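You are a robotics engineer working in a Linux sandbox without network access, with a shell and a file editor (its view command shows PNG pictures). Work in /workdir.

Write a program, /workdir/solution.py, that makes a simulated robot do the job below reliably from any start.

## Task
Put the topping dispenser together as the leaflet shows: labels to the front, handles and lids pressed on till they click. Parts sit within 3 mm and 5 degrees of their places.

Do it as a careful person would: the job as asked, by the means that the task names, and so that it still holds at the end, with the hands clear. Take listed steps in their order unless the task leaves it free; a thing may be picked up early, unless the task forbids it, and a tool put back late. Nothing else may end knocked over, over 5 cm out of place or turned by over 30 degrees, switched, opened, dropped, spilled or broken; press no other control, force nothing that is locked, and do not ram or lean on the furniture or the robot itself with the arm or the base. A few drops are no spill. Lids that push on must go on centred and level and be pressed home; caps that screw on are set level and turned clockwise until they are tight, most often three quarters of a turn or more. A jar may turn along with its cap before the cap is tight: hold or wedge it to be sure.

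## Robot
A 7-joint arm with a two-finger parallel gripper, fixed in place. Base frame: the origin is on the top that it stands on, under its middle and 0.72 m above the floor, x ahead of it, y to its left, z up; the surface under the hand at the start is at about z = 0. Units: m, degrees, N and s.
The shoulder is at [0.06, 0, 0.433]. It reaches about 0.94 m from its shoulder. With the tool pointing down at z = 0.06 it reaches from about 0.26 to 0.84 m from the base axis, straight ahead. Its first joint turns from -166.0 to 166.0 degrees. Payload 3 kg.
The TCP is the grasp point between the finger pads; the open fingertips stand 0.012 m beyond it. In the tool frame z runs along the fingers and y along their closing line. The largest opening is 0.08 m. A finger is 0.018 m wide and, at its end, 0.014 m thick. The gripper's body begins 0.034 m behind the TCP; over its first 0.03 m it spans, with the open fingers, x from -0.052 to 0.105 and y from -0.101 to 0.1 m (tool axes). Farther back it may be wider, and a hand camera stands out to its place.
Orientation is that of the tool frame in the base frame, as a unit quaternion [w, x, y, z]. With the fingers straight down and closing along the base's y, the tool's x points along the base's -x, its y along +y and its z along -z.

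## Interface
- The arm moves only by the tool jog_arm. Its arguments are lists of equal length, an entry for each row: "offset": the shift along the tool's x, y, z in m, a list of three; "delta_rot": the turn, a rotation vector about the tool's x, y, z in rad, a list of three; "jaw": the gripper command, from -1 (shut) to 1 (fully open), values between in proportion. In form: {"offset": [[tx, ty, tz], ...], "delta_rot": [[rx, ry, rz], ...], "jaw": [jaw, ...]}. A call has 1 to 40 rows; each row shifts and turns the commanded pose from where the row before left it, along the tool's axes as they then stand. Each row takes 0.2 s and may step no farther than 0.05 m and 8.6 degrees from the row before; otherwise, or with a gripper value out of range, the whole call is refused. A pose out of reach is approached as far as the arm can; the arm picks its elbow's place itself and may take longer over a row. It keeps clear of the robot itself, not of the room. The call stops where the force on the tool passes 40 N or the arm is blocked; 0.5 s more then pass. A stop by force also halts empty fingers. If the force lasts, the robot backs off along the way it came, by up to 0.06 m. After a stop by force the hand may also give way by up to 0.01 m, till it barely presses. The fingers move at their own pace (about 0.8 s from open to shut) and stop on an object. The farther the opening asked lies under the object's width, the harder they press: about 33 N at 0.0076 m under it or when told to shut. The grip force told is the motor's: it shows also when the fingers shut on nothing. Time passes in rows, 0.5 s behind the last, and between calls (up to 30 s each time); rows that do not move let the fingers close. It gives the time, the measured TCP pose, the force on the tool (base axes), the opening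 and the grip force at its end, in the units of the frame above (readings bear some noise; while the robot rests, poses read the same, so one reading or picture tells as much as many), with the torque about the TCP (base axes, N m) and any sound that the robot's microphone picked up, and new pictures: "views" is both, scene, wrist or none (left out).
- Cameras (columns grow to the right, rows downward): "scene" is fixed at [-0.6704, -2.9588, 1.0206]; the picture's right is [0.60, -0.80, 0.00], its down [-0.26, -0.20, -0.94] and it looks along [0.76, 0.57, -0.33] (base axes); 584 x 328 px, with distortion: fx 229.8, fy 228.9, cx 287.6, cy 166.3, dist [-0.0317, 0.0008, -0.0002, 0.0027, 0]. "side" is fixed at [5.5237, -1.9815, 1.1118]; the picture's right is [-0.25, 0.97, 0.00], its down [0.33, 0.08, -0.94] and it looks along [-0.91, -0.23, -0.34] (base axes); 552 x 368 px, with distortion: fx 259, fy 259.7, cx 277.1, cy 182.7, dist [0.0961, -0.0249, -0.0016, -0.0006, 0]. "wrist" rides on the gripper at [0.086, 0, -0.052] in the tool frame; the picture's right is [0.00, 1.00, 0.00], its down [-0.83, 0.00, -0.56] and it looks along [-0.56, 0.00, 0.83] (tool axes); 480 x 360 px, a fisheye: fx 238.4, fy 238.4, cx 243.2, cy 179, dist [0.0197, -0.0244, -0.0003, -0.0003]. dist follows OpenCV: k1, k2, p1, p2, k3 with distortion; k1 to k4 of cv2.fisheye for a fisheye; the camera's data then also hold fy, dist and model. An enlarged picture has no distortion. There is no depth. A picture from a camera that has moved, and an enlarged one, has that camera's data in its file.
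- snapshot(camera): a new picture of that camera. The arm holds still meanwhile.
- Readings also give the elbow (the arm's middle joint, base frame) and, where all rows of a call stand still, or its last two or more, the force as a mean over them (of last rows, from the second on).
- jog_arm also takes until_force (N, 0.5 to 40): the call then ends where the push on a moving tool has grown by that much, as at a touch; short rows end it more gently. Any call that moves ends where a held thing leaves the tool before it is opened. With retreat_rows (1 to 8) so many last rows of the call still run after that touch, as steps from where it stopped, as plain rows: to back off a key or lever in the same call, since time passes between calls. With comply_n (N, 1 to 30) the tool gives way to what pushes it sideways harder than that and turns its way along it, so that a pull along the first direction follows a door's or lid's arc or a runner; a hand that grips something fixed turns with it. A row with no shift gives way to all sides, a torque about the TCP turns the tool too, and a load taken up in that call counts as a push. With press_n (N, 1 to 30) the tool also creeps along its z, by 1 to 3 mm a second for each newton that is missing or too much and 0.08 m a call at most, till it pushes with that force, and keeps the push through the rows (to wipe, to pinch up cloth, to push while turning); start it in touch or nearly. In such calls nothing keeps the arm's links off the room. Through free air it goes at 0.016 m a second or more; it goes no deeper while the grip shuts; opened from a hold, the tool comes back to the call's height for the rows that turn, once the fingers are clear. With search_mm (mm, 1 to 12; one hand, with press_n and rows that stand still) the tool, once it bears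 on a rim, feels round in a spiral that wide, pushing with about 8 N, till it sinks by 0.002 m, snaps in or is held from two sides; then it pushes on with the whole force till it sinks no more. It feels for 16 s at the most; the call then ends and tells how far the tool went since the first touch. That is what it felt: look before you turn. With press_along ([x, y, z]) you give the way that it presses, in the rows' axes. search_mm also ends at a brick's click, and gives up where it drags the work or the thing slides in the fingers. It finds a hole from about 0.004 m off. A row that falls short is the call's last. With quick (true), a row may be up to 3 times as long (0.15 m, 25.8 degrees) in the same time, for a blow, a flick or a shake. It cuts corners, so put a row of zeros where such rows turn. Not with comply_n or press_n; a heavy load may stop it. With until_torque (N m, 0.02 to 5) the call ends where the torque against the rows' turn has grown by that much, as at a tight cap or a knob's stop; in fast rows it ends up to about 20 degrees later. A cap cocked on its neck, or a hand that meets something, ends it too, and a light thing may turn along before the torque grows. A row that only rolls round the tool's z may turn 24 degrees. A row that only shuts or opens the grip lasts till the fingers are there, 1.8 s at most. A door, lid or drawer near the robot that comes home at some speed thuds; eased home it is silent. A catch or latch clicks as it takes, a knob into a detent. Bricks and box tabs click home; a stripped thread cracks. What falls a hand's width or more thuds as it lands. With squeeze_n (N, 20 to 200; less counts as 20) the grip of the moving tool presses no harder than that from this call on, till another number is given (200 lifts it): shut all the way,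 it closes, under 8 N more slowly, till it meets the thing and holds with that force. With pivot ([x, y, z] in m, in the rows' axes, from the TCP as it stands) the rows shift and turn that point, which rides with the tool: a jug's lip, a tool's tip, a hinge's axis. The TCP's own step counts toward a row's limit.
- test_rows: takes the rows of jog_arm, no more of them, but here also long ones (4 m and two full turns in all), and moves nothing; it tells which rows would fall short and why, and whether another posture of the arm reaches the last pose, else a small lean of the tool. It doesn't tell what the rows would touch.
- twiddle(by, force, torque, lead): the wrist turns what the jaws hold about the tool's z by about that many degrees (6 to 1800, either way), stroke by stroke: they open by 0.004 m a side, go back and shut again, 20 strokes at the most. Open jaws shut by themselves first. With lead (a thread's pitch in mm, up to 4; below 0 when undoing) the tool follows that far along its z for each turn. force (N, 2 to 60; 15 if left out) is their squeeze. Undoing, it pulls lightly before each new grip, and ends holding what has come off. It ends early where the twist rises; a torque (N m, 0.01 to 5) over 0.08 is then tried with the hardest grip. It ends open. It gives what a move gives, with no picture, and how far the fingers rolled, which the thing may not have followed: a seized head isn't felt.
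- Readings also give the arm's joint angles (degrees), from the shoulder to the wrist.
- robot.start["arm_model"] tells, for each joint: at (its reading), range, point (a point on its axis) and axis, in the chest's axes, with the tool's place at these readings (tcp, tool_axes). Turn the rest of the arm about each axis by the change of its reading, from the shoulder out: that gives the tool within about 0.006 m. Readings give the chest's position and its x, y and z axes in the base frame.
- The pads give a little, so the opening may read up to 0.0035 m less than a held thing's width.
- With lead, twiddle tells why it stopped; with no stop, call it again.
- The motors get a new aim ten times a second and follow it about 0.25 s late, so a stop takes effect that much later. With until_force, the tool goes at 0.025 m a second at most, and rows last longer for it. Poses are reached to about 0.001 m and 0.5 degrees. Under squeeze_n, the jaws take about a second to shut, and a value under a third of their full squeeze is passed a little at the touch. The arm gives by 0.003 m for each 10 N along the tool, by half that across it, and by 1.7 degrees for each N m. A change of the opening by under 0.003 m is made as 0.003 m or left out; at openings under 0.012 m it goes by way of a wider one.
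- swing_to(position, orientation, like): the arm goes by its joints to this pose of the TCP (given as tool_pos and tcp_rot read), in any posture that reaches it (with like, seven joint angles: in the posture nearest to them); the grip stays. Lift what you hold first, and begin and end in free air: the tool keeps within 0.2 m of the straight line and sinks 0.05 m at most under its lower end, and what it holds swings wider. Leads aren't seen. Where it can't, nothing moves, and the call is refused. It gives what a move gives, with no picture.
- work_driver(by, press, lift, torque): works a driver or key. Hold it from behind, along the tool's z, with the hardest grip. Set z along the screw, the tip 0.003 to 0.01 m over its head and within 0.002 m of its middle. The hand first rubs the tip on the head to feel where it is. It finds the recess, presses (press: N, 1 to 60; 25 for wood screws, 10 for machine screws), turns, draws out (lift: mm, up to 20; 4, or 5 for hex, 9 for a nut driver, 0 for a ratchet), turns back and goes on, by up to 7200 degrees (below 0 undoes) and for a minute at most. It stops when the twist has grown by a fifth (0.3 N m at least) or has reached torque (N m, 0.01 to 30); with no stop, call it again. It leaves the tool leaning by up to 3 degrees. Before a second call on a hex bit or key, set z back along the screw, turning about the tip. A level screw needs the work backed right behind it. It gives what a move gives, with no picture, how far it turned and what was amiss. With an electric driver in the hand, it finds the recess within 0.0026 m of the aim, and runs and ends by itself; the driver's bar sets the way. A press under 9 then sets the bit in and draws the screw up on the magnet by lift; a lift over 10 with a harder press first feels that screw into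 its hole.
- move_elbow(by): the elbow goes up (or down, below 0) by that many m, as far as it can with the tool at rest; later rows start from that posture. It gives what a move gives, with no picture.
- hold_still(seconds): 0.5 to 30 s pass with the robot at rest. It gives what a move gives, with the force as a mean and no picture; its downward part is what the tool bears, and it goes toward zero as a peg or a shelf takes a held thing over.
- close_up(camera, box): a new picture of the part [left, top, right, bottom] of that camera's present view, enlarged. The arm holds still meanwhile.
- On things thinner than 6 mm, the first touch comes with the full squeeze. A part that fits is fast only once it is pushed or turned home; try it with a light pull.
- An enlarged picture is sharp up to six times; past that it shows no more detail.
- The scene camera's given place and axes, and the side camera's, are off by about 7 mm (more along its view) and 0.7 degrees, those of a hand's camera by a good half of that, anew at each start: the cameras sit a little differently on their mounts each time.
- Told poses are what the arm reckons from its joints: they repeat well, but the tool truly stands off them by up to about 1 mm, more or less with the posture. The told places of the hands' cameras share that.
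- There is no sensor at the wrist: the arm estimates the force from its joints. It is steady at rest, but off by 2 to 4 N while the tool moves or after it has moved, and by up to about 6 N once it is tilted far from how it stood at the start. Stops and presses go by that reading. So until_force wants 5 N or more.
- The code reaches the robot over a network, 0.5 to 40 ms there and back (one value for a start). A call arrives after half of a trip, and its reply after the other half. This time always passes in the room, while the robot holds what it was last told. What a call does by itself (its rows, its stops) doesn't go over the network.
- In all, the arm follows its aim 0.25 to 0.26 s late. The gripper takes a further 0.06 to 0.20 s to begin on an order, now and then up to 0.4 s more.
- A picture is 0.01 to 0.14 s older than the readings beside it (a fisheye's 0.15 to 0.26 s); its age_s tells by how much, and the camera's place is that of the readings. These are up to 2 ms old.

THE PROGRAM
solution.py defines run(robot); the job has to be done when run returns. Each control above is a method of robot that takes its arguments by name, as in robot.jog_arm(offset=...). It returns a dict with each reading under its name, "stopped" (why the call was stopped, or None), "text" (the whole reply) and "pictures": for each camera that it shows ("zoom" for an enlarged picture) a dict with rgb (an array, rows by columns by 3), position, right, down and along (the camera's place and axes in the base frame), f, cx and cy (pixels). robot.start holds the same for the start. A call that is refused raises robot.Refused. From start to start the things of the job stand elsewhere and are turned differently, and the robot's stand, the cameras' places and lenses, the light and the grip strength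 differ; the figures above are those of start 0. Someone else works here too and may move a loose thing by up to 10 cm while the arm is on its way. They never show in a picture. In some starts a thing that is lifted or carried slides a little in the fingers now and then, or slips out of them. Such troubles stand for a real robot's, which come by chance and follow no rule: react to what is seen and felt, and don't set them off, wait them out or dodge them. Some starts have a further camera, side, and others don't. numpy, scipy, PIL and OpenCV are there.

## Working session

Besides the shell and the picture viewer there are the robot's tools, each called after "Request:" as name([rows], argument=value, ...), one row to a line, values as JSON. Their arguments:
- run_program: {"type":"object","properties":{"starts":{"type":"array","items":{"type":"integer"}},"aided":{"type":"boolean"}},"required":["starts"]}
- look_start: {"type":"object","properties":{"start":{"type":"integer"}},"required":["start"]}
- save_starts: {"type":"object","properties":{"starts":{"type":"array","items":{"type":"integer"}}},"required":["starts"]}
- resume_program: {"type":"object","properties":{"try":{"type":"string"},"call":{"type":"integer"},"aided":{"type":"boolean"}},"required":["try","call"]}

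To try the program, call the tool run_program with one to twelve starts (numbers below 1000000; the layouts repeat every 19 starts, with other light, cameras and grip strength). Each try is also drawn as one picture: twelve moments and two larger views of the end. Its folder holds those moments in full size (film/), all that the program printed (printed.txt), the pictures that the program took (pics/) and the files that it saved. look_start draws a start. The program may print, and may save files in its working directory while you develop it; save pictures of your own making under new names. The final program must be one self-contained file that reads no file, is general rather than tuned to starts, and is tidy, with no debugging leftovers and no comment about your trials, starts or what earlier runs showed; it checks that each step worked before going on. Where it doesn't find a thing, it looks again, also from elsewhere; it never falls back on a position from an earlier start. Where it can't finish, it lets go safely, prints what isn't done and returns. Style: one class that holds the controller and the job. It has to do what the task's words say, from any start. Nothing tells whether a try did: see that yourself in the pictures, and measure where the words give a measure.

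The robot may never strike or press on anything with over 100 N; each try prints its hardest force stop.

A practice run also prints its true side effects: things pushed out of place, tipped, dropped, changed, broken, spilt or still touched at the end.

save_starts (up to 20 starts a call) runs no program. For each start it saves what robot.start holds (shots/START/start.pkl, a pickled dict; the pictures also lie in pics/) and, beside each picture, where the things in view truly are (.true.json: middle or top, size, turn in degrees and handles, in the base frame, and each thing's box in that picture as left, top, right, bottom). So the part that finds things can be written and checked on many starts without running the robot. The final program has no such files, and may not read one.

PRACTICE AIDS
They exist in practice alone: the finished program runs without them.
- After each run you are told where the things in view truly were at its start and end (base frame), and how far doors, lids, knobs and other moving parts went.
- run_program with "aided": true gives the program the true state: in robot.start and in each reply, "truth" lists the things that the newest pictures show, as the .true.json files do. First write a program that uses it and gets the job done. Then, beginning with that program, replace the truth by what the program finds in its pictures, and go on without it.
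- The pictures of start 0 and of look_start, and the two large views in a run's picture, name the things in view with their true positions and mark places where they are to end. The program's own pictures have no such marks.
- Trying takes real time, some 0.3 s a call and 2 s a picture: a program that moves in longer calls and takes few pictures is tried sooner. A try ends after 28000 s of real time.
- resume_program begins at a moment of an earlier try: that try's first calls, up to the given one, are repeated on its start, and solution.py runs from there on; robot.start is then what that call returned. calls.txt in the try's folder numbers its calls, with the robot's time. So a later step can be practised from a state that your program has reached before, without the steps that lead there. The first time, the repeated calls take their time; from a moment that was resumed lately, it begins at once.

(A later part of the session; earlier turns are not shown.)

```bash
cd /workdir && cat src/i_grasp* src/j_act*
```

```text
    # --------------------------------------------------------------- planning

    def fitted(self, kind, slot):
        """The part of that kind in the slot, or None."""
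        return next((thing for thing in self.things if thing.kind == kind and thing.slot == slot), None)

    def assembled(self):
        return [thing for thing in self.things if thing.slot is not None]

    def loose(self, kind=None):
        return [thing for thing in self.things
                if thing.kind in self.PARTS and thing.slot is None and kind in (None, thing.kind)]

    def mate(self, kind, slot):
        return self.stand if kind == "chute" else self.fitted(self.PARTS[kind].onto, slot)

    def goal(self, kind, slot, like=None):
        """Where the part belongs; of its like turns, the one nearest to the given pose."""
        pose = self.mate(kind, slot).pose @ self.shift(*np.array(self.PARTS[kind].place) * MM)
        if kind == "chute":
            pose = pose @ self.shift(0.1 * slot - 0.05)
        return pose if like is None else self.twin(kind, pose, like)

    def twin(self, kind, pose, like):
        axis, step = self.PARTS[kind].twins
        return max((pose @ self.turn(axis, angle) for angle in range(0, 360, step)),
                   key=lambda other: np.sum(other[:3, :3] * like[:3, :3]))

    def grasps(self, part, tilts, aside=False):
        """Ways to take a part where it lies; with aside, also those that only serve to move it."""
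        x, y, z = np.eye(3)
        ring = [self.turn("z" if part.kind == "lid" else "y", angle)[:3, 0] for angle in range(0, 180, 15)]
        holds = {
            "chute": [((0, 0, 70), (x, y), 56, 0)],
            "wheel": [((0, -36.5, 0.5), ring[::4], 8, 0), ((0, -39.5, 5), ring[:1], 8, 15)],
            "handle": [((0, -3, 0), ring, 32, 0), ((0, -7, 0), ring[:1], 32, 5), ((0, -7, 5), ring[:1], 32, 12)],
            "hopper": [((0, 0, 80), (x, y), 56, 0)],
            "lid": [((0, 0, 25.5), ring, 18, 0)],
        }[part.kind]
        if aside:
            holds += {"chute": [((0, 0, 22), (x, y), 44, 20)], "wheel": [((0, 7, 0), (x,), 40, 5), ((0, 40, 0), (x,), 8, 15)],
                      "handle": [], "hopper": [((0, 0, 22), (x, y), 56, 20)], "lid": [((0, 0, 8), (x, y), 56, 20)]}[part.kind]
        found = []
        for point, ways, width, cost in holds:
            for way, side, tilt in itertools.product(ways, (1, -1), tilts):
                way = side * part.pose[:3, :3] @ way
                if abs(way[2]) < 0.13:
                    lean = np.radians(abs(tilt))
                    tip = (12 * np.cos(lean) + 9 * np.sin(lean)) * MM
                    place = self.apply(part.pose, np.array(point) * MM)
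                    place[2] = max(place[2] + (tip - 12 * MM) * (part.kind == "lid"), tip + 2.5 * MM)
                    tool = self.tool_pose(place, np.degrees(np.arctan2(-way[0], way[1])), tilt)
                    found.append(SimpleNamespace(grip=np.linalg.solve(tool, part.pose), width=width * MM, tilt=tilt,
                                                 opening=min(80, width + 22) * MM, cost=cost + abs(tilt) / 2))
        body = self.hand_at([np.linalg.inv(grasp.grip) for grasp in found] + [np.eye(4)], 0, 6)
        clear = self.separation(body, self.thing(part.kind, None, np.eye(4))) > 2 * MM
        return [grasp for grasp, good in zip(found, clear) if good]

    def strain(self, part, tools, opening, backs=((0, 0, 0), (0, 0, 0.04), (0, 0, 0.08))):
        """How awkward each tool pose and the way to it are: infinite where they can't be, and BLOCKED
        more for each loose part that is in the way."""
        tools, things = np.array(tools), self.others(part)
        movable = np.array([thing.kind in self.PARTS and thing.slot is None for thing in things])
        gaps, room = np.ones((len(tools), len(things))), np.full(len(tools), 90.0)
        gaps[:, 0] = self.lowest(self.hand_at(tools, 0, 6))
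        for back in [*backs, None]:
            usable = (gaps[:, ~movable].min(1) > 2 * MM) & (room > 3)
            if back is not None and usable.any():
                nearer, less = self.clearance(self.shift(*back) @ tools[usable], opening, things)
                gaps[usable], room[usable] = np.minimum(gaps[usable], nearer), np.minimum(room[usable], less)
        blocks = movable & (gaps < 4 * MM)
        costs = 60 * np.exp(-np.where(blocks, 1, gaps).min(1).clip(0) / (6 * MM)) + 2 * np.maximum(0, 22 - room)
        return np.where(usable, costs + self.BLOCKED * blocks.sum(1), np.inf)

    def in_the_way(self, part, grasp):
        tool, things = part.pose @ np.linalg.inv(grasp.grip), [thing for thing in self.loose() if thing is not part]
        gaps = self.clearance([self.shift(z=up) @ tool for up in (0, 0.04, 0.08)], grasp.opening, things)[0]
        return [thing for thing, gap in zip(things, gaps.T) if gap.min() < 4 * MM]

    def best_grasps(self, part, grasps, count):
        """The easiest of the grasps, with the strain of the pick added to their cost."""
        for opening in {grasp.opening for grasp in grasps}:
            group = [grasp for grasp in grasps if grasp.opening == opening]
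            tools = [part.pose @ np.linalg.inv(grasp.grip) for grasp in group]
            for grasp, cost in zip(group, self.strain(part, tools, opening)):
                grasp.cost += cost + 25 * sum(self.gap(grip, grasp.grip)[1] < 25 for grip in part.failed)
        return sorted((grasp for grasp in grasps if np.isfinite(grasp.cost)), key=lambda grasp: grasp.cost)[:count]

    def ready(self, part):
        """Whether the part lies on the table the same way up as it is to be fitted."""
        return abs(part.pose[2, 1]) < 0.3 if part.kind in ("wheel", "handle") else part.pose[2, 2] > 0.9

    def plan_fit(self, part, slot):
        """The best way to take the part from where it lies to its slot, or None."""
        spec, goal = self.PARTS[part.kind], self.goal(part.kind, slot)
        grasps = self.best_grasps(part, self.grasps(part, range(-30, 41, 10)), 100) if self.ready(part) else []
        if not grasps:
            return None
        axis, step = spec.twins
        angles = range(0, 360, step) if axis == "z" else (0, -15, 15, -30, 30)
        options = list(itertools.product(grasps, angles))
        tools = [goal @ self.turn(axis, angle) @ np.linalg.inv(grasp.grip) for grasp, angle in options]
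        out = -goal[:3, :3] @ spec.way * (spec.depth + 15) * MM
        costs = self.strain(part, tools, grasps[0].width + 0.01, [(0, 0, 0), out, (0, 0, 0.05), out + (0, 0, 0.025)])
        costs += [grasp.cost + abs(angle) / 3 * (axis == "y") for grasp, angle in options]
        best = costs.argmin()
        if np.isfinite(costs[best]):
            return SimpleNamespace(part=part, grasp=options[best][0], tool=tools[best], slot=slot, cost=costs[best])
        return None

    def free_spots(self, part, count=8):
        """The most open places among those between which the parts lay, and the room round them."""
        cells = self.level(0)[::4, ::4].reshape(-1, 3)
        reach = np.linalg.norm(cells[:, :2] - self.shoulder[:2], axis=1)
        inside = (cells[:, :2] @ self.table[:, :2].T + self.table[:, 2]).max(1) < 0
        cells = cells[inside & (reach > 0.24) & (reach < 0.66)]
        posts = self.placed_boxes(np.array([[self.shift(*cell[:2], 0.03)] for cell in cells]), [MM, MM, 0.03])
        room = np.min([self.separation(posts, thing) for thing in self.others(part)], 0)
        spots = []
        for index in np.argsort(-room):
            if room[index] > 0.05 and all(np.linalg.norm(cells[index] - spot) > 0.05 for spot, _ in spots):
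                spots.append((cells[index], room[index]))
        return spots[:count]

    def plan_move(self, part, slot=None, keep_clear=None):
        """The best way to set the part down elsewhere, turned toward the way up that it needs, or None.

        With slot, it is to be easy to fit from there; with keep_clear, out of the way of that plan.
        """
        if self.ready(part):
            pairs = [(grasp, grasp.tilt) for grasp in self.best_grasps(part, self.grasps(part, range(-20, 41, 10), True), 6)]
        else:
            quarter = 72 if part.kind == "handle" else 90
            pairs = [(grasp, grasp.tilt + way * quarter) for way in (-1, 1)
                     for grasp in self.best_grasps(part, self.grasps(part, [-way * tilt for tilt in (25, 36, 47, 58)], True), 24)]
            pairs = [pair for pair in pairs if self.righted(part, self.tool_pose((0, 0, 0), 0, pair[1]) @ pair[0].grip)
                     and self.lowest(self.hand_at([self.set_down(part, *pair, (0, 0), 0)], 0, 6))[0] > 2 * MM]
            pairs = sorted(pairs, key=lambda pair: pair[0].cost)[:4]
        options = [SimpleNamespace(part=part, grasp=grasp, tool=self.set_down(part, grasp, tilt, spot[:2], yaw), slot=None,
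                                   cost=grasp.cost + 400 * max(0, 0.14 - room) + 60 * np.linalg.norm(spot - part.pose[:3, 3]))
                   for (grasp, tilt), (spot, room), yaw in itertools.product(pairs, self.free_spots(part), range(0, 360, 30))]
        if not options:
            return None
        costs = self.strain(part, [option.tool for option in options], max(grasp.opening for grasp, _ in pairs))
        if keep_clear is not None:
            hand = self.hand_at([keep_clear.part.pose @ np.linalg.inv(keep_clear.grasp.grip)], 0.08)
            for index in np.flatnonzero(np.isfinite(costs)):
                placed = self.thing(part.kind, None, options[index].tool @ options[index].grasp.grip)
                costs[index] += self.BLOCKED * (self.separation(hand, placed)[0] < 0.015)
        for option, cost in zip(options, costs):
            option.cost += cost if cost < self.BLOCKED else np.inf
        options = sorted((option for option in options if np.isfinite(option.cost)), key=lambda option: option.cost)
        if slot is None or not options:
            return options[0] if options else None
        home, tried = part.pose, []
        for option in options:
            part.pose = self.rested(part.kind, option.tool @ option.grasp.grip)
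            if len(tried) < 8 and all(self.gap(part.pose, pose)[1] > 40 or self.gap(part.pose, pose)[0] > 0.1 for _, pose in tried):
                then = self.plan_fit(part, slot) if self.ready(part) else option
                option.cost += then.cost if then else 10 * self.BLOCKED
                tried.append((option, part.pose))
                if then and then.cost < 70:
                    break
        part.pose = home
        return min((option for option, _ in tried), key=lambda option: option.cost)

    def righted(self, part, pose):
        """Whether the part, let go at the pose, is nearer to the way up that it needs."""
        pose = self.rested(part.kind, pose)
        return abs(pose[2, 1]) < 0.3 if part.kind == "handle" else pose[2, 2] > part.pose[2, 2] + 0.3

    def set_down(self, part, grasp, tilt, place, yaw):
        """The tool pose at which the held part touches the table at the place."""
        tool, shape = self.tool_pose((0, 0, 0), yaw, tilt), self.shapes[part.kind]
        middle, corners = (self.apply(tool @ grasp.grip, points) for points in (shape.middle, shape.corners))
        return self.shift(*(place - middle[:2]), -corners[:, 2].min()) @ tool

    def rested(self, kind, pose):
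        """The pose in which a part comes to lie on the table when it is let go at the pose."""
        ups = np.array(self.PARTS[kind].rests, float)
        if kind in ("wheel", "handle"):
            pose = max((pose @ self.turn("y", angle) for angle in range(0, 360, 60 if kind == "wheel" else 5)),
                       key=lambda other: other[2, 2])
        else:
            ups = np.vstack([self.apply(self.turn("z", angle), ups) for angle in range(0, 360, 90)])
        up = max(ups @ pose[:3, :3].T, key=lambda way: way[2])
        return self.lay(kind, self.upright(up) @ pose, self.apply(pose, self.shapes[kind].middle)[:2])

    def upright(self, up):
        """The least turn that makes the direction point up."""
        axis = np.cross(up, (0, 0, 1)) + (1e-9, 0, 0)
        return self.screw(np.r_[0, 0, 0, axis / np.linalg.norm(axis) * np.arctan2(np.hypot(*up[:2]), up[2])])

    def lay(self, kind, pose, place):
        """The pose shifted so that the part lies on the table with its middle over the place."""
        shape = self.shapes[kind]
        return self.shift(*(place - self.apply(pose, shape.middle)[:2]), -self.apply(pose, shape.corners)[:, 2].min()) @ pose

    def cramped(self):
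        """The loose parts that will be much harder to take once the steps up to theirs are done."""
        def ease(part):
            grasps = self.best_grasps(part, self.grasps(part, range(-20, 41, 10), True), 1)
            return grasps[0].cost % self.BLOCKED if grasps else np.inf

        real, parts = self.things, self.loose()
        now, later = [ease(part) for part in parts], {}
        self.things = list(real)
        for kind in self.PARTS:
            self.things += [self.thing(kind, None, self.goal(kind, slot), slot) for slot in (0, 1)]
            later.update({index: ease(part) for index, part in enumerate(parts) if part.kind == kind})
        self.things = real
        self.log("cramped", [(part.kind, now[index], later[index]) for index, part in enumerate(parts) if later[index] > 15])  #D
        return [part for index, part in enumerate(parts) if later[index] > now[index] + 40]

    def plan(self, kind, slot):
        """The next move toward getting a part into the slot."""
        parts = [part for part in self.loose(kind) if kind != "hopper" or part.colour == self.colours[slot]]
        if not parts:
            raise RuntimeError(f"no {kind} is to be seen")
        plans = [self.plan_fit(part, slot) for part in parts
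                 if self.ready(part) and (kind != "hopper" or self.find_label(part))]
        if min((plan.cost for plan in plans if plan), default=np.inf) > 0.8 * self.BLOCKED:
            plans += [self.plan_move(part, slot) for part in parts]
        plan = min(filter(None, plans), key=lambda plan: plan.cost + 40 * (plan.slot is None), default=None)
        if not self.assembled():
            plan = next(filter(None, map(self.plan_move, self.cramped())), plan)
        for _ in range(3):
            blockers = self.in_the_way(plan.part, plan.grasp) if plan else []
            if blockers:
                plan = self.plan_move(blockers[0], keep_clear=plan)
        if plan is None:
            raise RuntimeError(f"there is no way to take a {kind} and fit it")
        return plan

    # --------------------------------------------------------------- handling

    def feel(self, goal, force=8, step=0.004):
        """Goes straight toward the goal until something resists. False if something did."""
        free = self.jog(self.line(self.tool, goal, step), rest=2, until_force=force)
        if self.held and not self.holding():
            raise RuntimeError(f"the {self.held.kind} slipped out of the fingers")
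        return free

    def holding(self):
        return self.held is not None and self.reading["grip_width"] > self.width - 4 * MM

    def take(self, part, grasp):
        """Takes hold of a loose part and lifts it."""
        self.set_jaw(grasp.opening)
        self.go(self.shift(z=0.08) @ part.pose @ np.linalg.inv(grasp.grip))
        self.look_again(part)
        tool = part.pose @ np.linalg.inv(grasp.grip)
        if not (self.settle(self.shift(z=0.08) @ tool, 2 * MM) and self.feel(tool, step=0.005)
                and self.settle(tool, 0.6 * MM)):
            raise RuntimeError(f"the hand can't get down to the {part.kind}")
        self.look_again(part)
        distance, angle = self.gap(part.pose, tool @ grasp.grip)
        if distance > 3 * MM or angle > 5:
            raise RuntimeError(f"the {part.kind} has moved")
        self.set_jaw(0)
        self.log("width", self.reading["grip_width"], self.force)  #D
        if abs(self.reading["grip_width"] - grasp.width + 0.7 * MM) > 3.5 * MM:
            self.set_jaw(grasp.opening)
            self.forget(part)
            raise RuntimeError(f"the fingers missed the {part.kind}")
        self.held, self.grip, self.width, self.taken_at = part, grasp.grip, grasp.width, tool
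        self.move(self.line(self.tool, self.shift(z=0.02) @ tool, 0.006))

    def let_go(self, opening, rest=0):
        """Opens the fingers and lifts the hand off the part."""
        self.held = None
        self.set_jaw(opening)
        self.move([self.tool] * rest + self.line(self.tool, self.shift(z=0.06) @ self.tool, 0.01), rest=3)

    def held_outline(self):
        return self.outline(self.thing(self.held.kind, None, self.tool @ self.grip), 0.008)

    def put_down(self, tool):
        """Sets the held part on the table, with the hand at about that pose."""
        part = self.held
        self.carry(self.shift(z=0.03) @ tool)
        view = self.close_up(self.held_outline())
        self.measure_grip(view)
        self.show("put", view, [(part.kind, self.tool @ self.grip)])  #D
        if part.kind not in ("wheel", "handle") and self.ready(part):
            tool = self.rested(part.kind, tool @ self.grip) @ np.linalg.inv(self.grip)
        tool = self.shift(z=-self.apply(tool @ self.grip, self.shapes[part.kind].corners)[:, 2].min()) @ tool
        self.settle(self.shift(z=0.02) @ tool, MM)
        self.feel(self.shift(z=-MM) @ tool, 6, 0.003)
        self.log("put", part.kind, self.delta(tool, self.tool), self.force)  #D
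        part.pose = self.rested(part.kind, self.tool @ self.grip)
        self.let_go(self.width + 0.008, 3)

    def way(self):
        """The direction in which the held part goes home."""
        return self.stand.pose[:3, :3] @ self.PARTS[self.held.kind].way

    def before(self, tool, back):
        """The tool's pose with the held part drawn out of its place and that many mm farther."""
        return self.shift(*-self.way() * (self.PARTS[self.held.kind].depth + back) * MM) @ tool

    def short(self, tool):
        return (tool[:3, 3] - self.tool[:3, 3]) @ self.way()

    def align(self, slot, like, back):
        """Brings the held part before its place, by a picture that shows both.

        Returns the tool's pose with the part home.
        """
        part = self.held
        mate = self.mate("wheel" if part.kind == "handle" else part.kind, slot)
        target = self.thing(part.kind, None, self.goal(part.kind, slot))
        view = self.close_up(np.vstack([self.held_outline(), self.outline(target, 0.02)]))
        self.measure_grip(view)
        self.show("align", view, [(part.kind, self.tool @ self.grip), (mate.kind, mate.pose)])  #D
        self.measure_mate(mate, view, part.kind != "handle")
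        tool = self.goal(part.kind, slot, like @ self.grip) @ np.linalg.inv(self.grip)
        if not self.settle(self.before(tool, back)):
            raise RuntimeError("the arm can't get there")
        return tool

    def push_in(self, tool):
        """Lowers the held part into its place. False if it didn't get there."""
        self.feel(self.shift(*self.way() * 4 * MM) @ tool, 8, 0.002)
        self.log("push", self.short(tool) * 1000, self.delta(tool, self.tool, self.stand.pose), self.force, self.truth(self.held, self.tool @ self.grip, True))  #D
        return self.short(tool) < min(0.45 * self.PARTS[self.held.kind].depth, 6) * MM

    def press(self, limit, count):
        """Presses on step by step, up to the limit (N), until there is a click. False if none came."""
        for _ in range(count):
            if "snap" in self.heard or -self.force @ self.way() > limit:
                break
            stopped = not self.jog([self.shift(*self.way() * 1.5 * MM) @ self.tool], rest=3)
            self.log("press", self.force)  #D
            if stopped:
                break
        return "snap" in self.heard

    def push_handle(self, tool):
        """Presses the held handle onto its shaft, which slides back by its play, and draws that forward again."""
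        home = self.shift(*self.way() * self.PLAY) @ tool
        self.feel(self.shift(*self.way() * 2 * MM) @ home, 7, 0.002)
        self.log("push", self.short(home) * 1000, self.delta(home, self.tool, self.stand.pose), self.force, self.heard, self.truth(self.held, self.tool @ self.grip, True))  #D
        clicked = "snap" in self.heard or self.short(home) < 5 * MM and self.press(11, 3)
        if clicked:
            self.settle(tool)
        return clicked

    def push_lid(self, tool):
        """Presses the held lid onto its hopper; if it sticks half way in, it is let fall level first."""
        self.push_in(tool)
        if 2.5 * MM < self.short(tool) < 5 * MM:
            self.set_jaw(self.width + 0.005)
            self.set_jaw(0)
        clicked = self.short(tool) < 5 * MM and self.press(45, 18)
        self.jog([self.shift(z=self.GIVE * max(0, self.force[2])) @ self.tool], rest=3)
        return clicked

    def seat(self, plan):
        """Fits the held part into its slot and lets go of it."""
        part = self.held
        push = {"handle": self.push_handle, "lid": self.push_lid}.get(part.kind, self.push_in)
        self.carry(self.before(plan.tool, 15))
        self.align(plan.slot, plan.tool, 5)
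        for _ in range(4):
            tool = self.align(plan.slot, plan.tool, 2)
            self.heard = ""
            if push(tool):
                break
            self.move(self.line(self.tool, self.before(tool, 8), 0.004), rest=3)
        else:
            raise RuntimeError(f"the {part.kind} doesn't go in")
        part.slot = plan.slot
        part.pose = self.goal(part.kind, plan.slot)
        self.let_go(self.width + 0.01)
        if not self.sits(part):
            self.forget(part)
            raise RuntimeError(f"the {part.kind} hasn't stayed in its place")

    # -------------------------------------------------------------------- job

    def recover(self):
        """Frees the hand after a step that failed; a part that it holds goes back to where it lay."""
        self.jog([], rest=4)
        if self.held and not self.holding():
            self.log("DROPPED", self.held.kind)  #D
            self.forget(self.held)
            self.held = None
        self.jog(self.line(self.tool, self.shift(z=0.06) @ self.tool, 0.01), rest=2)
        if self.held:
            self.put_down(self.taken_at)

    def install(self, kind, slot):
        """Gets a part of the kind into the slot, clearing the way for it and trying again as needed."""
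        trouble = None
        for _ in range(12):
            plan = None
            try:
                if trouble:
                    self.recover()
                    trouble = None
                self.survey()
                plan = self.plan(kind, slot)
                self.log("PLAN", kind, slot, plan.part.kind, "fit" if plan.slot is not None else "move", plan.grasp.tilt, plan.cost, self.to_polar(plan.tool))  #D
                self.take(plan.part, plan.grasp)
                if plan.slot is not None:
                    return self.seat(plan)
                self.put_down(plan.tool)
            except RuntimeError as error:
                self.log("ERROR", kind, slot, error)  #D
                trouble = error
                if plan:
                    plan.part.failed.append(plan.grasp.grip)
                if self.fitted(kind, slot):
                    return None
        raise trouble or RuntimeError(f"no {kind} could be brought into place")

    def withdraw(self):
        """Lets go of what is still held, on the table, and lifts the hand clear."""
        for _ in range(3):
            try:
                self.recover()
                break
            except RuntimeError:
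                continue
        if self.held:
            self.feel(self.shift(z=-self.tool[2, 3]) @ self.tool, 6)
            self.let_go(self.width + 0.01)
        self.jog(self.line(self.tool, self.shift(z=max(0, 0.4 - self.tool[2, 3])) @ self.tool), rest=2)

    def run(self):
        try:
            self.survey()
            slots = sorted((0, 1), key=lambda slot: self.to_polar(self.goal("chute", slot) @ self.DOWN)[0])
            for kind, slot in itertools.product(self.PARTS, slots):
                self.install(kind, slot)
        except RuntimeError as error:
            print("Stopped:", error)
        self.withdraw()
        undone = [f"{self.SIDES[slot]} {kind}" for kind in self.PARTS for slot in (0, 1) if not self.fitted(kind, slot)]
        print("Not fitted: " + ", ".join(undone) if undone else "The dispenser is put together.")


def run(robot):
    DispenserJob(robot).run()
```

```bash
cd /workdir && cat dev/lg.sh; cat dev/dbg.py; ls runs | tail -30; for s in 6 18; do echo "== $s"; W=190 dev/lg.sh 022 "ERROR\|PLAN\|DROP\|NO ROUTE\|HIGH\|drift" $s | tail -30; done
```

```text
#!/bin/bash
# lg.sh run [pattern] : short view of the logs
for d in /workdir/runs/$1_start${3:-*}; do echo "== $d"; grep -v " pic \|None stopped in row" $d/log.txt | grep -E "${2:-ERROR|push|press|ROUTE|astray|REFUSED|swing off|Trace|Error|missing|\*}" | cut -c6-${W:-190}; done
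import time as _time, pickle as _pickle
_KIND={'dispenser stand':'stand','chute':'chute','paddle wheel':'wheel','green hopper':'hopper','orange hopper':'hopper','dispenser handle':'handle','hopper lid':'lid','leaflet':'leaflet'}
_T0=_time.time(); _LOG=open('log.txt','w'); _N=[0]; _TR=[[]]
def _fmt(x):
    if isinstance(x,(float,np.floating)): return '%.3g'%x if abs(x)<1 else '%.2f'%x
    if isinstance(x,np.ndarray): return '['+' '.join(_fmt(float(round(v,3))) for v in x.ravel())+']'
    if isinstance(x,(list,tuple)): return '('+' '.join(_fmt(v) for v in x)+')'
    if isinstance(x,dict): return '{'+' '.join('%s:%s'%(k,_fmt(v)) for k,v in x.items())+'}'
    return str(x)
def _log(self,*a):
    _LOG.write('%4.0f %4.0f '%(_time.time()-_T0,self.reading.get('clock',0))+' '.join(_fmt(x) for x in a)+'\n'); _LOG.flush()
def _delta(self,a,b,axes=None):
    R=np.eye(3) if axes is None else axes[:3,:3]
    return np.r_[(b[:3,3]-a[:3,3])@R*1000,Rotation.from_matrix(b[:3,:3]@a[:3,:3].T).as_rotvec(degrees=True)@R].round(1)
def _truth(self,thing,pose=None,rel=False):
    pose=thing.pose if pose is None else pose
    c=self.apply(pose,self.shapes[thing.kind].middle)
    ts=[t for t in _TR[0] if _KIND.get(t['name'])==thing.kind]
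    if not ts: return 'T-'
    t=min(ts,key=lambda t:np.linalg.norm(t['centre']-c)); yaw=np.degrees(np.arctan2(pose[1,0],pose[0,0]))
    per={'chute':180,'lid':90,'handle':180}.get(thing.kind,360)
    out='T'+_fmt(((c-t['centre'])*1000).round(1))+' y%.1f t%s'%((yaw-t['yaw']+per/2)%per-per/2,t['tilt'])
    st=[u for u in _TR[0] if u['name']=='dispenser stand']
    if rel and st: out+=' rel'+_fmt(((np.array(t['centre'])-[*st[0]['centre'][:2],0])@self.turn('z',st[0]['yaw'])[:3,:3]*1000).round(1))+' %d'%((t['yaw']-st[0]['yaw']+180)%360-180)
    return out
def _show(self,name,v,items):
    _N[0]+=1; sc=1.5
    im=cv2.resize((255*(v.rgb/255.)**0.6).astype('uint8'),None,fx=sc,fy=sc,interpolation=cv2.INTER_CUBIC)
    for kind,pose in items:
        shape=self.shapes[kind]
        idx,n,w=self.edges(v,shape,pose,[*[(self.shapes[k],p) for k,p in items if p is not pose],*self.hand(v)])
        if not len(idx): continue
        p=self.project(v,self.apply(pose,shape.points[idx])); m,c=self.find_edges(v,p,n,2)
        for q,mm,cc in zip(p,m,c):
            col=(0,255,0) if abs(mm)<0.8 and cc>0.3 else (255,255,0) if abs(mm)<1.5 and cc>0.3 else (255,0,255)
            cv2.circle(im,tuple(int(round(x*8)) for x in (q+0.5)*sc-0.5),10,col,-1,cv2.LINE_AA,3)
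    cv2.imwrite('d%03d_%s_%s.jpg'%(_N[0],name,items[0][0]),im[::-1,::-1,::-1])
    keep={k:x for k,x in vars(v).items() if k not in('tones','hand')}
    _pickle.dump(dict(view=keep,items=items,mount=self.mount,grip=self.grip,things=[(t.kind,t.colour,t.pose,t.slot,t is self.held) for t in self.things],truth=_TR[0]),open('d%03d.pkl'%_N[0],'wb'))
    self.log('   pic',_N[0])
class _Spy:
    def __init__(s,r): s.r=r; s.start=r.start; s.Refused=r.Refused; _pickle.dump(r.start,open('start.pkl','wb'))
    def __getattr__(s,n):
        f=getattr(s.r,n)
        def call(**k):
            out=f(**k)
            if out.get('truth'): _TR[0]=out['truth']
            return out
        return call
DispenserJob.log=_log; DispenserJob.delta=_delta; DispenserJob.truth=_truth; DispenserJob.show=_show
def run(robot):
    try: DispenserJob(_Spy(robot)).run()
    except Exception:
        import traceback; traceback.print_exc(); _LOG.write(traceback.format_exc()); _LOG.flush()
017_start10
017_start12
018_start10
019_start10
019_start12
019_start13
019_start9
020_start0
020_start1
020_start12
020_start13
020_start18
020_start2
020_start3
020_start6
020_start7
020_start9
021_start18
022_start0
022_start1
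022_start10
022_start11
022_start14
022_start18
022_start2
022_start4
022_start5
022_start6
022_start7
022_start8
== 6
== /workdir/runs/022_start6
== 18
== /workdir/runs/022_start18
```

```bash
cd /workdir && for s in 6 18 8; do W=170 dev/lg.sh 022 "ERROR|PLAN|DROP|NO ROUTE|HIGH|drift|\*" $s | tail -42; done
```

```text
 398 PLAN handle 1 handle move -25 132.60 [0.537 -11.15 0.021 11.15 0 47.00]
 439 PLAN handle 1 handle fit 20 63.75 [0.251 -1.25 0.134 140.99 15.30 19.53]
 469 HIGH CARRY
 469 NO ROUTE [0.268 4.24 0.214 128.77 14.22 19.40] [0.231 3.38 0.134 136.36 15.30 19.53]
 469 ERROR handle 1 the arm can't get there
 493 PLAN handle 1 handle fit 20 88.97 [0.251 -1.25 0.134 140.99 15.30 19.53]
 524 HIGH CARRY
 524 NO ROUTE [0.269 4.50 0.214 128.34 14.16 19.79] [0.231 3.38 0.134 136.36 15.30 19.53]
 524 ERROR handle 1 the arm can't get there
 550 PLAN handle 1 handle fit 20 113.99 [0.251 -1.25 0.134 140.99 15.30 19.53]
 579 HIGH CARRY
 579 NO ROUTE [0.27 4.39 0.215 128.56 14.54 19.55] [0.231 3.38 0.134 136.36 15.30 19.53]
 579 ERROR handle 1 the arm can't get there
 602 PLAN handle 1 handle fit 10 124.23 [0.25 -1.47 0.134 -41.45 0 10.00]
 645 drifted (64.20 10.50 -46.50 171.80 71.30 17.70 -10.40) [4.00 6.00 9.00 174.00 55.00 9.00 1.00]
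 645 ERROR handle 1 the dispenser isn't where it stood
 726 PLAN handle 1 handle fit 20 139.81 [0.25 -1.15 0.135 140.85 15.30 19.53]
 768 HIGH CARRY
 768 NO ROUTE [0.269 4.58 0.215 128.27 14.52 19.56] [0.23 3.50 0.135 136.20 15.30 19.53]
 768 ERROR handle 1 the arm can't get there
 791 PLAN handle 1 handle fit 10 141.73 [0.25 -1.37 0.135 -41.59 0 10.00]
 833 drifted (70.50 11.80 -51.70 171.60 72.10 19.10 -10.10) [4.00 6.00 9.00 174.00 54.00 9.00 2.00]
 833 ERROR handle 1 the dispenser isn't where it stood
 919 PLAN handle 1 handle fit 20 164.35 [0.25 -1.15 0.135 140.96 15.30 19.53]
 955 drifted (14.00 -15.50 -3.20 173.70 -48.30 34.10 -78.20) [6.00 6.00 -1.00 171.00 -90.00 24.00 -45.00]
 955 HIGH CARRY
 955 NO ROUTE [0.271 4.81 0.217 127.82 14.55 19.11] [0.23 3.49 0.135 136.32 15.30 19.53]
 955 ERROR handle 1 the arm can't get there
 980 PLAN handle 1 handle fit 10 165.23 [0.249 -1.38 0.135 -41.48 0 10.00]
1018 drifted (58.10 10.10 -40.60 171.70 72.20 16.40 -11.70) [4.00 6.00 9.00 174.00 54.00 9.00 2.00]
1019 ERROR handle 1 the dispenser isn't where it stood
1023 HIGH CARRY
1098 PLAN handle 1 handle move -25 134.53 [0.447 -29.74 0.021 -90.26 0 47.00]
1134 drifted (-37.60 42.30 -4.50 125.50 70.10 53.20 14.20) [-83.00 51.00 36.00 130.00 32.00 29.00 36.00]
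1145 PLAN handle 1 handle fit 20 63.85 [0.25 -1.12 0.135 140.84 15.30 19.53]
1178 drifted (51.00 -23.20 -47.60 173.70 -63.60 47.10 -65.20) [6.00 6.00 -1.00 171.00 -90.00 25.00 -45.00]
1178 HIGH CARRY
1178 NO ROUTE [0.256 1.48 0.216 125.02 14.40 19.41] [0.23 3.53 0.135 136.19 15.30 19.53]
1178 ERROR handle 1 the arm can't get there
1196 drifted (-25.60 36.80 -3.20 133.10 69.20 23.60 26.70) [-67.00 42.00 28.00 140.00 8.00 6.00 69.00]
1204 PLAN handle 1 handle fit 20 89.03 [0.25 -1.12 0.135 140.84 15.30 19.53]
1223 ERROR handle 1 the handle has moved
 984 PLAN handle 0 handle move -25 124.29 [0.539 39.65 0.021 -39.65 0 47.00]
1034 PLAN handle 0 handle fit -10 64.36 [0.262 53.71 0.134 1.95 15.07 -9.77]
1058 HIGH CARRY
1058 NO ROUTE [0.542 39.17 0.042 141.52 0.053 -10.33] [0.234 53.31 0.134 2.35 15.07 -9.77]
1058 ERROR handle 0 the arm can't get there
1075 PLAN handle 0 handle fit -10 89.36 [0.262 53.71 0.134 1.95 15.07 -9.77]
1089 HIGH CARRY
1089 NO ROUTE [0.541 39.23 0.041 141.00 -0.364 -9.98] [0.234 53.31 0.134 2.35 15.07 -9.77]
1089 ERROR handle 0 the arm can't get there
1107 PLAN handle 0 handle fit -10 114.36 [0.262 53.71 0.134 1.95 15.07 -9.77]
1126 HIGH CARRY
1126 NO ROUTE [0.541 39.17 0.042 140.60 0.021 -10.33] [0.234 53.31 0.134 2.35 15.07 -9.77]
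1126 ERROR handle 0 the arm can't get there
1142 PLAN handle 0 handle fit -10 139.36 [0.262 53.71 0.134 1.95 15.07 -9.77]
1164 HIGH CARRY
1164 NO ROUTE [0.541 39.14 0.042 141.09 -0.135 -10.21] [0.234 53.31 0.134 2.35 15.07 -9.77]
1164 ERROR handle 0 the arm can't get there
1183 PLAN handle 0 handle fit -10 164.36 [0.262 53.71 0.134 1.95 15.07 -9.77]
1201 HIGH CARRY
1201 NO ROUTE [0.54 39.30 0.041 141.16 -0.04 -9.98] [0.234 53.31 0.134 2.35 15.07 -9.77]
1201 ERROR handle 0 the arm can't get there
1218 PLAN handle 0 handle move -25 141.14 [0.432 16.14 0.021 -16.14 0 47.00]
1258 PLAN handle 0 handle fit -10 68.96 [0.262 53.71 0.134 1.95 15.07 -9.77]
1279 HIGH CARRY
1279 NO ROUTE [0.437 16.21 0.041 162.98 0.073 -10.33] [0.234 53.31 0.134 2.35 15.07 -9.77]
1279 ERROR handle 0 the arm can't get there
1297 PLAN handle 0 handle fit -10 93.66 [0.262 53.71 0.134 1.95 15.07 -9.77]
1316 HIGH CARRY
1316 NO ROUTE [0.437 16.30 0.041 163.24 0.041 -10.21] [0.234 53.31 0.134 2.35 15.07 -9.77]
1316 ERROR handle 0 the arm can't get there
1335 PLAN handle 0 handle fit -10 118.53 [0.262 53.71 0.134 1.95 15.07 -9.77]
1353 HIGH CARRY
1353 NO ROUTE [0.438 16.24 0.041 162.95 -0.043 -10.21] [0.234 53.31 0.134 2.35 15.07 -9.77]
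1353 ERROR handle 0 the arm can't get there
1370 PLAN handle 0 handle fit -10 143.09 [0.262 53.71 0.134 1.95 15.07 -9.77]
1393 HIGH CARRY
1393 NO ROUTE [0.436 16.29 0.042 162.79 0.081 -10.10] [0.234 53.31 0.134 2.35 15.07 -9.77]
1393 ERROR handle 0 the arm can't get there
1412 PLAN handle 0 handle fit -10 168.41 [0.262 53.71 0.134 1.95 15.07 -9.77]
1436 HIGH CARRY
1436 NO ROUTE [0.436 16.40 0.041 163.37 0.135 -9.87] [0.234 53.31 0.134 2.35 15.07 -9.77]
1436 ERROR handle 0 the arm can't get there
 215 PLAN chute 1 chute fit 10 6.44 [0.599 60.07 0.146 -58.61 -0 10.00]
 248 ERROR chute 1 the arm was stopped
 259 drifted (35.00 20.60 -7.20 158.10 -68.20 8.00 -12.90) [66.00 22.00 -26.00 165.00 -12.00 -1.00 -56.00]
 267 PLAN chute 1 chute fit 40 20.71 [0.599 60.07 0.146 -58.61 0 40.00]
 271 ERROR chute 1 it isn't where it lay
 329 PLAN chute 1 chute fit 10 7.28 [0.599 60.07 0.146 -58.61 0 10.00]
 375 PLAN wheel 0 wheel fit 10 83.63 [0.51 67.05 0.133 205.70 15.07 9.77]
 401 drifted (45.00 18.30 17.10 138.90 -60.40 14.50 -154.30) [87.00 18.00 -22.00 143.00 -29.00 6.00 -177.00]
 423 PLAN wheel 1 wheel move 20 81.21 [0.422 47.62 0.018 -47.62 0 20.00]
 464 PLAN wheel 1 wheel fit 0 32.23 [0.56 57.46 0.134 34.15 0 0]
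 550 ERROR wheel 1 the wheel doesn't go in
 572 PLAN wheel 1 wheel fit 0 57.22 [0.561 57.58 0.133 33.94 0 -0]
 579 ERROR wheel 1 it isn't where it lay
 614 PLAN wheel 1 wheel fit 0 40.46 [0.561 57.58 0.133 33.94 0 0]
 639 ERROR wheel 1 the arm was stopped
 640 DROPPED wheel
 682 PLAN wheel 1 wheel fit 0 33.99 [0.561 57.58 0.133 33.94 0 0]
 768 ERROR wheel 1 the wheel doesn't go in
 787 PLAN wheel 1 wheel fit 0 59.69 [0.561 57.53 0.133 34.11 -0 0]
 793 ERROR wheel 1 it isn't where it lay
 829 PLAN wheel 1 wheel fit 0 50.62 [0.563 57.70 0.128 33.94 0 0]
 879 PLAN handle 0 handle move 47 101.59 [0.4 50.47 0.021 99.53 0 -25.00]
 920 PLAN handle 0 handle fit -10 25.13 [0.512 66.89 0.128 24.60 0 -10.00]
 962   * snap stopped in row 10: the force on the tool changed by as much as was asked; the commanded po [-1.10 -2.50 0.4]
 972 PLAN handle 1 handle move 47 93.58 [0.46 22.62 0.021 67.38 0 -25.00]
 996 drifted (5.50 39.40 16.50 131.40 78.60 13.60 -149.60) [-25.00 49.00 34.00 140.00 -4.00 -3.00 -87.00]
1006 PLAN handle 1 handle fit -10 25.23 [0.563 57.70 0.13 33.79 0 -10.00]
1042   * snap None [-1.77 -2.86 0.27]
1051 PLAN hopper 0 hopper fit 0 6.14 [0.552 68.80 0.231 112.69 0 -0]
1072 ERROR hopper 0 the arm was stopped
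1073 DROPPED hopper
1120 ERROR hopper 0 no hopper is to be seen
1166 ERROR hopper 0 no hopper is to be seen
1210 ERROR hopper 0 no hopper is to be seen
1256 ERROR hopper 0 no hopper is to be seen
1297 ERROR hopper 0 no hopper is to be seen
1341 ERROR hopper 0 no hopper is to be seen
1386 ERROR hopper 0 no hopper is to be seen
1431 ERROR hopper 0 no hopper is to be seen
1474 ERROR hopper 0 no hopper is to be seen
1521 ERROR hopper 0 no hopper is to be seen
1567 ERROR hopper 0 no hopper is to be seen
```

```bash
cd /workdir && grep -v " pic " runs/022_start8/log.txt | cut -c6-200 | sed -n '1,200p' | awk '$1>=195 && $1<=660' | cut -c1-190 | head -120; ls runs/022_start8 | head -20
```

```text
 195 grip chute 0.401 [1.50 -0.2 0.2 -0.1 1.40 0.1] 0.714 [0.8 0.1 1.00 -0.6 0.2 -0] T[-0.8 0.9 -0.2] y0.0 t1
 195 mate stand 0.884 [-1.00 0.3 -1.50 0 0 -0.2] T[-0.5 1.00 -1.80] y0.4 t0
 201 grip chute 0.727 [-0 -0 -0.2 -0 0.1 -0] 0.727 [-0 -0 -0.2 -0 0.1 -0.1] T[-0.2 0.7 -0.8] y0.2 t0
 201 mate stand 0.866 [0.1 -0.1 0.2 0 0 0.1] T[-0.4 0.9 -1.60] y0.5 t0
 211   * None stopped in row 18: the force on the tool changed by as much as was asked; the commanded po [-1.60 -0.5 1.60]
 211 push 0.112 [0.3 0.2 0.1 0 -0.1 0.2] [-1.60 -0.5 1.60] T[-0.1 0.5 -1.30] y-0.4 t0 rel[-50.00 2.90 119.00] -179
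 215 seated chute 0.771 [0.7 0.5 -0.1 0.1 -0.2 0.2] T[-0.4 0.3 -1.40] y-0.5 t0 rel[-50.00 2.90 119.00] -179
 215 PLAN chute 1 chute fit 10 6.44 [0.599 60.07 0.146 -58.61 -0 10.00]
 221 look chute 0.788 [0.5 0.1 0.5 0 0 0.2] T[0.2 0.7 -1.60] y0.3 t0
 232 look chute 0.782 [-0.1 -0.2 -0.8 0 0 -0.1] T[0.2 0.5 -0.9] y0.2 t0
 234 width 0.056 [-0.99 -0.35 -1.80]
 235 carry [9.00 9.00 9.00 9.00 9.00 9.00 9.00 9.00 9.00 9.00 9.00 9.00 9.00 9.00 9.00 9.00 11.00 13.00 15.00 15.00 17.00 18.00 19.00 20.00 20.00 20.00 20.00 18.00]
 248   * None stopped in row 3: the force on the tool passed its limit at 41 N (the readings are from af [13.01 -4.17 36.35]
 248 ERROR chute 1 the arm was stopped
 252 carry [25.00 22.00 20.00 20.00 20.00 20.00 20.00 17.00 15.00 15.00 12.00 9.00 10.00 10.00 9.00 10.00 10.00 10.00 10.00 9.00 9.00 9.00 9.00 10.00 9.00 9.00 10.00 9.00]
 259 drifted (35.00 20.60 -7.20 158.10 -68.20 8.00 -12.90) [66.00 22.00 -26.00 165.00 -12.00 -1.00 -56.00]
 259 grip chute 0.122 [1.20 -0.1 0.5 0.1 0.9 -0.1] 0.205 [-9.00 0.6 -0.4 0.1 -12.00 -0.1] T[-5.70 11.50 16.50] y0.2 t11
 262   * None stopped in row 2: the force on the tool changed by as much as was asked; the commanded pos [-0.1 -0.5 0.1]
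 262 put chute [0.2 0.7 20.00 -0.1 -0 0.3] [-0.1 -0.5 0.1]
 267 PLAN chute 1 chute fit 40 20.71 [0.599 60.07 0.146 -58.61 0 40.00]
 271 look chute 0.288 [8.30 -12.50 -1.20 -0 0 8.80] T[-3.30 7.80 -1.30] y0.5 t0
 271 ERROR chute 1 it isn't where it lay
 275 missing
 280 REFUSED it found no way there; nothing moved
 329 study chute 0.849 1.00
 329 found chute black 0.667 T[1.20 0.6 -2.00] y0.4 t0
 329 PLAN chute 1 chute fit 10 7.28 [0.599 60.07 0.146 -58.61 0 10.00]
 336 look chute 0.783 [-0.6 0.4 0.5 0 0 0] T[0.6 1.10 -1.50] y0.5 t0
 343 look chute 0.783 [-0 0.2 -1.10 0 0 0] T[0.6 1.20 -1.20] y0.5 t0
 345 width 0.056 [-0.42 -1.01 0.21]
 347 carry [9.00 9.00 9.00 9.00 9.00 9.00 9.00 9.00 9.00 9.00 9.00 9.00 9.00 9.00 9.00 9.00 9.00 11.00 12.00 14.00 17.00 18.00 20.00 20.00 20.00 20.00 20.00 20.00 20.00 18.00]
 355 grip chute 0.707 [0.3 0.2 0.5 0.1 -0.2 0.1] 0.708 [0.3 0.3 0.4 0.1 -0.2 0] T[0.5 0.4 -0.5] y0.6 t0
 355 mate stand 0.78 [1.50 -0.3 -0.2 0 0 -0] T[1.20 0.6 -1.90] y-0.6 t0
 361 grip chute 0.689 [-0.3 -0.1 0.5 0.1 -0.1 0.1] 0.688 [-0.3 -0.1 0.5 0.1 -0.1 0] T[0.7 1.00 -1.50] y-0.5 t0
 361 mate stand 0.697 [-1.30 0.1 -0.5 0 0 -0] T[-0.1 0.7 -2.40] y-0.6 t0
 371   * None stopped in row 18: the force on the tool changed by as much as was asked; the commanded po [-0.2 -1.70 0.2]
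 371 push 0.77 [1.40 0.1 0.8 -0.1 0.1 0.1] [-0.2 -1.70 0.2] T[1.20 0.8 -1.30] y-0.5 t0 rel[50.10 2.30 119.00] 0
 375 seated chute 0.741 [1.00 0.2 1.00 0 0.1 0.2] T[-0.2 0.6 -2.10] y-0.6 t0 rel[50.10 2.30 119.00] 0
 375 PLAN wheel 0 wheel fit 10 83.63 [0.51 67.05 0.133 205.70 15.07 9.77]
 383 look wheel 0.672 [-0.2 -0 -0.3 0 0 0.2] T[0.3 1.20 -0.6] y0.5 t90
 388 look wheel 0.627 [0.1 0 0.2 0 0 -0.1] T[0.4 1.20 -0.1] y0.4 t90
 390 width 0.0068 [-0.76 -0.4 -0.93]
 391 carry [5.00 5.00 5.00 5.00 5.00 5.00 5.00 5.00 5.00 6.00 8.00 9.00 11.00 12.00 14.00 15.00 17.00 17.00 17.00 17.00 17.00 17.00 17.00 17.00 17.00 19.00 21.00 21.00 21.00 21.00 21.00 21.0
 401 drifted (45.00 18.30 17.10 138.90 -60.40 14.50 -154.30) [87.00 18.00 -22.00 143.00 -29.00 6.00 -177.00]
 401 grip wheel 0.484 [-0.3 0.1 0.5 -0.2 -0.1 -0.1] 0.689 [0.7 0 1.10 0.1 0.8 -0.2] T[0.4 -0.6 -0.5] y0.4 t90
 401 mate chute 0.796 [1.00 -0 0.4 0 0 0.2] T[0.8 0.2 -1.70] y-0.4 t0
 407 grip wheel 0.689 [-0.3 0 -0.1 0.3 -0.4 0.1] 0.689 [-0.3 0 -0.1 0.3 -0.4 0.1] T[-0 0.1 -0.5] y0.6 t89
 407 mate chute 0.804 [0 -0.2 0.3 0 0 -0] T[0.9 -0 -1.40] y-0.4 t0
 420   * None stopped in row 27: the force on the tool changed by as much as was asked; the commanded po [-1.50 -0.3 1.20]
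 420 push 0.539 [0.2 0.7 0.5 -0 -0 -0.2] [-1.50 -0.3 1.20] T[0.4 0.7 -0.8] y0.4 t90 rel[-49.10 -3.30 130.00] -1
 423 seated wheel 0.469 [0.3 0.5 0.6 0.9 49.60 0.4] T[0.1 0 -1.30] y-0.4 t90 rel[-49.10 -3.30 130.00] 0
 423 PLAN wheel 1 wheel move 20 81.21 [0.422 47.62 0.018 -47.62 0 20.00]
 427 astray 33.67 (40.60 12.10 23.00 141.30 -50.10 17.40 -163.20)
 430 swing off [67.00 -1.00 0 143.00 -25.00 24.00 -184.00] (36.70 -1.00 30.40 143.50 -23.60 23.90 -184.90)
 437 look wheel 0.726 [-0.4 0.1 -0.3 0 0 -0] T[1.10 0.3 -0.5] y0.0 t90
 444 look wheel 0.663 [0 0.1 -0.4 0 0 -0.1] T[1.20 0.4 -0.7] y-0.1 t90
 446 width 0.0066 [1.56 -0.38 -0.3]
 448 carry [6.00 6.00 6.00 6.00 6.00 6.00 6.00 6.00 6.00 4.00 5.00 5.00 5.00 5.00 5.00 4.00 4.00 4.00 4.00 5.00 4.00 5.00 5.00 4.00]
 454 grip wheel 0.741 [0.1 0.3 1.30 -0.4 -1.00 -0.2] 0.7 [0.1 0.4 1.20 -0.9 -0.9 -0.6] T[0.6 0.5 -0.8] y0.3 t90
 459 put wheel [0.3 0.3 -0.5 -0 -0.1 -0.2] [-0.08 0.17 -1.18]
 464 PLAN wheel 1 wheel fit 0 32.23 [0.56 57.46 0.134 34.15 0 0]
 473 look wheel 0.675 [0.3 -0 0.2 0 0 -0.5] T[1.10 0.7 -0.1] y0.3 t90
 482 look wheel 0.572 [0.8 0.7 -0.1 0 0 -0.3] T[1.90 1.40 -0.4] y-0.1 t90
 484 width 0.0066 [-0.02 -0.75 -0.99]
 486 carry [5.00 5.00 5.00 5.00 5.00 5.00 5.00 5.00 5.00 5.00 5.00 6.00 6.00 8.00 11.00 13.00 15.00 17.00 19.00 21.00 21.00 21.00 21.00 21.00 21.00 19.00]
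 493 grip wheel 0.649 [-2.00 -0.1 2.20 -0.2 2.70 -0] 0.665 [4.00 -0 -6.20 -5.40 -11.80 -1.50] T[-0.4 0.9 -0.4] y-0.2 t87
 493 mate chute 0.833 [0.1 1.20 -0.5 0 0 -0.1] T[0.9 2.10 -1.90] y-0.5 t0
 500 grip wheel 0.64 [1.10 0.1 -0.8 -7.40 0.2 0.3] 0.61 [0.6 0.2 -0.5 -8.90 0.2 0.4] T[-0.2 -1.00 -0.3] y0.4 t90
 500 mate chute 0.822 [-0.4 0.4 0 0 0 0.3] T[0.5 2.40 -1.90] y-0.3 t0
 510   * None stopped in row 18: the force on the tool changed by as much as was asked; the commanded po [-1.50 -1.70 0.4]
 510 push 19.05 [-0.7 -0.6 19.00 0.2 -0.1 -0.2] [-1.50 -1.70 0.4] T[0.2 3.80 -16.70] y-2.5 t118 rel[49.80 -6.70 164.00] 2
 513 grip wheel 0.498 [-0 -0.2 -0 4.10 0.3 -0.2] 0.502 [3.40 -1.10 -2.40 19.30 -10.30 0.9] T[-0.7 3.50 -16.30] y-3.3 t118
 513 mate chute 0.842 [0.1 -0.1 -0.2 0 0 0.2] T[0.6 1.30 -2.20] y0.9 t0
 523   * None stopped in row 13: the force on the tool changed by as much as was asked; the commanded po [-0.4 -1.20 0.3]
 523 push 28.31 [-0.4 0.4 28.30 -0.2 0 -0.1] [-0.4 -1.20 0.3] T[-0.5 3.70 -16.90] y-3.3 t118 rel[50.80 -5.80 173.00] 3
 526 grip wheel 0.393 [0.4 -0.2 0.6 4.30 2.10 -0.2] 0.544 [1.40 0.2 -2.60 13.00 -3.60 -0.5] T[-0.3 3.90 -17.10] y-2.8 t118
 526 mate chute 0.851 [0 0.2 0.3 0 0 -0.4] T[0.6 1.50 -1.90] y-0.5 t0
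 535   * None stopped in row 13: the force on the tool changed by as much as was asked; the commanded po [-0.5 -0.5 1.40]
 535 push 29.57 [-0.4 0.1 29.60 -0 0.2 0.1] [-0.5 -0.5 1.40] T[-0.7 1.60 -15.20] y-2.3 t115 rel[50.90 -3.80 173.00] 2
 538 grip wheel 0.554 [1.10 0 -0.8 -0.6 0 0] 0.557 [1.10 0 -0.8 -0.6 0 0] T[-0.5 0.2 -13.50] y-2.3 t115
 538 mate chute 0.84 [-0.1 -0.1 -0 0 0 -0] T[0.5 1.40 -1.90] y-0.5 t0
 547   * None stopped in row 13: the force on the tool changed by as much as was asked; the commanded po [-0.9 -1.60 0.9]
 547 push 30.95 [-0.5 -0.3 31.00 -0.3 -0.2 0.1] [-0.9 -1.60 0.9] T[0.1 0 -14.00] y-2.3 t115 rel[49.90 -2.70 173.00] 2
 550 ERROR wheel 1 the wheel doesn't go in
 553 carry [24.00 23.00 21.00 21.00 21.00 20.00 20.00 18.00 16.00 14.00 12.00 10.00 8.00 5.00 5.00 5.00 5.00 5.00 5.00 5.00 5.00 5.00 5.00 5.00 5.00 5.00]
 561 grip wheel 0.366 [-2.10 0.1 0.8 2.80 -0.9 0] 0.44 [-0.9 -1.10 2.90 -15.00 4.10 0.7] T[-2.00 -0.4 -14.20] y-3.0 t115
 567 put wheel [0.7 0.3 -0.3 0.2 -0 0.3] [-0.06 -0.98 -0.24]
 572 PLAN wheel 1 wheel fit 0 57.22 [0.561 57.58 0.133 33.94 0 -0]
 579 look wheel 0.184 [-13.50 -12.70 0.2 -0 0 8.70] T[2.90 2.20 -0.1] y-36.1 t90
 579 ERROR wheel 1 it isn't where it lay
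 582 missing
 614 study wheel 0.705 1.00
 614 found wheel red 0.75 T[0.5 0.3 -0.2] y0.6 t90
 614 PLAN wheel 1 wheel fit 0 40.46 [0.561 57.58 0.133 33.94 0 0]
 623 look wheel 0.761 [-0 0.5 -0.4 0 0 -0.1] T[0.4 0.8 -0.6] y0.5 t90
 630 look wheel 0.625 [-0.2 0.2 -0.5 0 0 0] T[0.2 1.00 -0.8] y0.5 t90
 633 width 0.0066 [-1.38 -0.41 0.02]
 634 carry [5.00 5.00 5.00 5.00 5.00 5.00 5.00 5.00 5.00 5.00 5.00 5.00 5.00 5.00 5.00 5.00 5.00 5.00 5.00 5.00 6.00 6.00 9.00 11.00 14.00 17.00 19.00 21.00 21.00 21.00 21.00 21.00 21.00 19.
 639   * None stopped in row 21: the held thing left the tool; the commanded pose is now the measured on [-0.3 -1.70 -0.1]
 639 ERROR wheel 1 the arm was stopped
 640 DROPPED wheel
 642 missing
 646 astray 30.80 (86.30 -28.80 -26.90 137.00 -13.20 69.80 -67.40)
calls.txt
d001.pkl
d001_study_hopper.jpg
d002.pkl
d002_study_hopper.jpg
d003.pkl
d003_study_hopper.jpg
d004.pkl
d004_study_hopper.jpg
d005.pkl
d005_study_wheel.jpg
d006.pkl
d006_study_wheel.jpg
d007.pkl
d007_study_chute.jpg
d008.pkl
d008_study_chute.jpg
d009.pkl
d009_study_lid.jpg
d010.pkl
```

```bash
cd /workdir && cat runs/022_start8/printed.txt | head; awk '$1>=1' runs/022_start8/calls.txt | sed -n '1,3p' | cut -c1-250; grep -n "force\|stopp" runs/022_start8/calls.txt | head -30 | cut -c1-250
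```

```text
Stopped: no hopper is to be seen
Not fitted: left hopper, right hopper, left lid, right lid
1 0.1 s snapshot
2 1.5 s jog_arm
3 4.1 s swing_to
```

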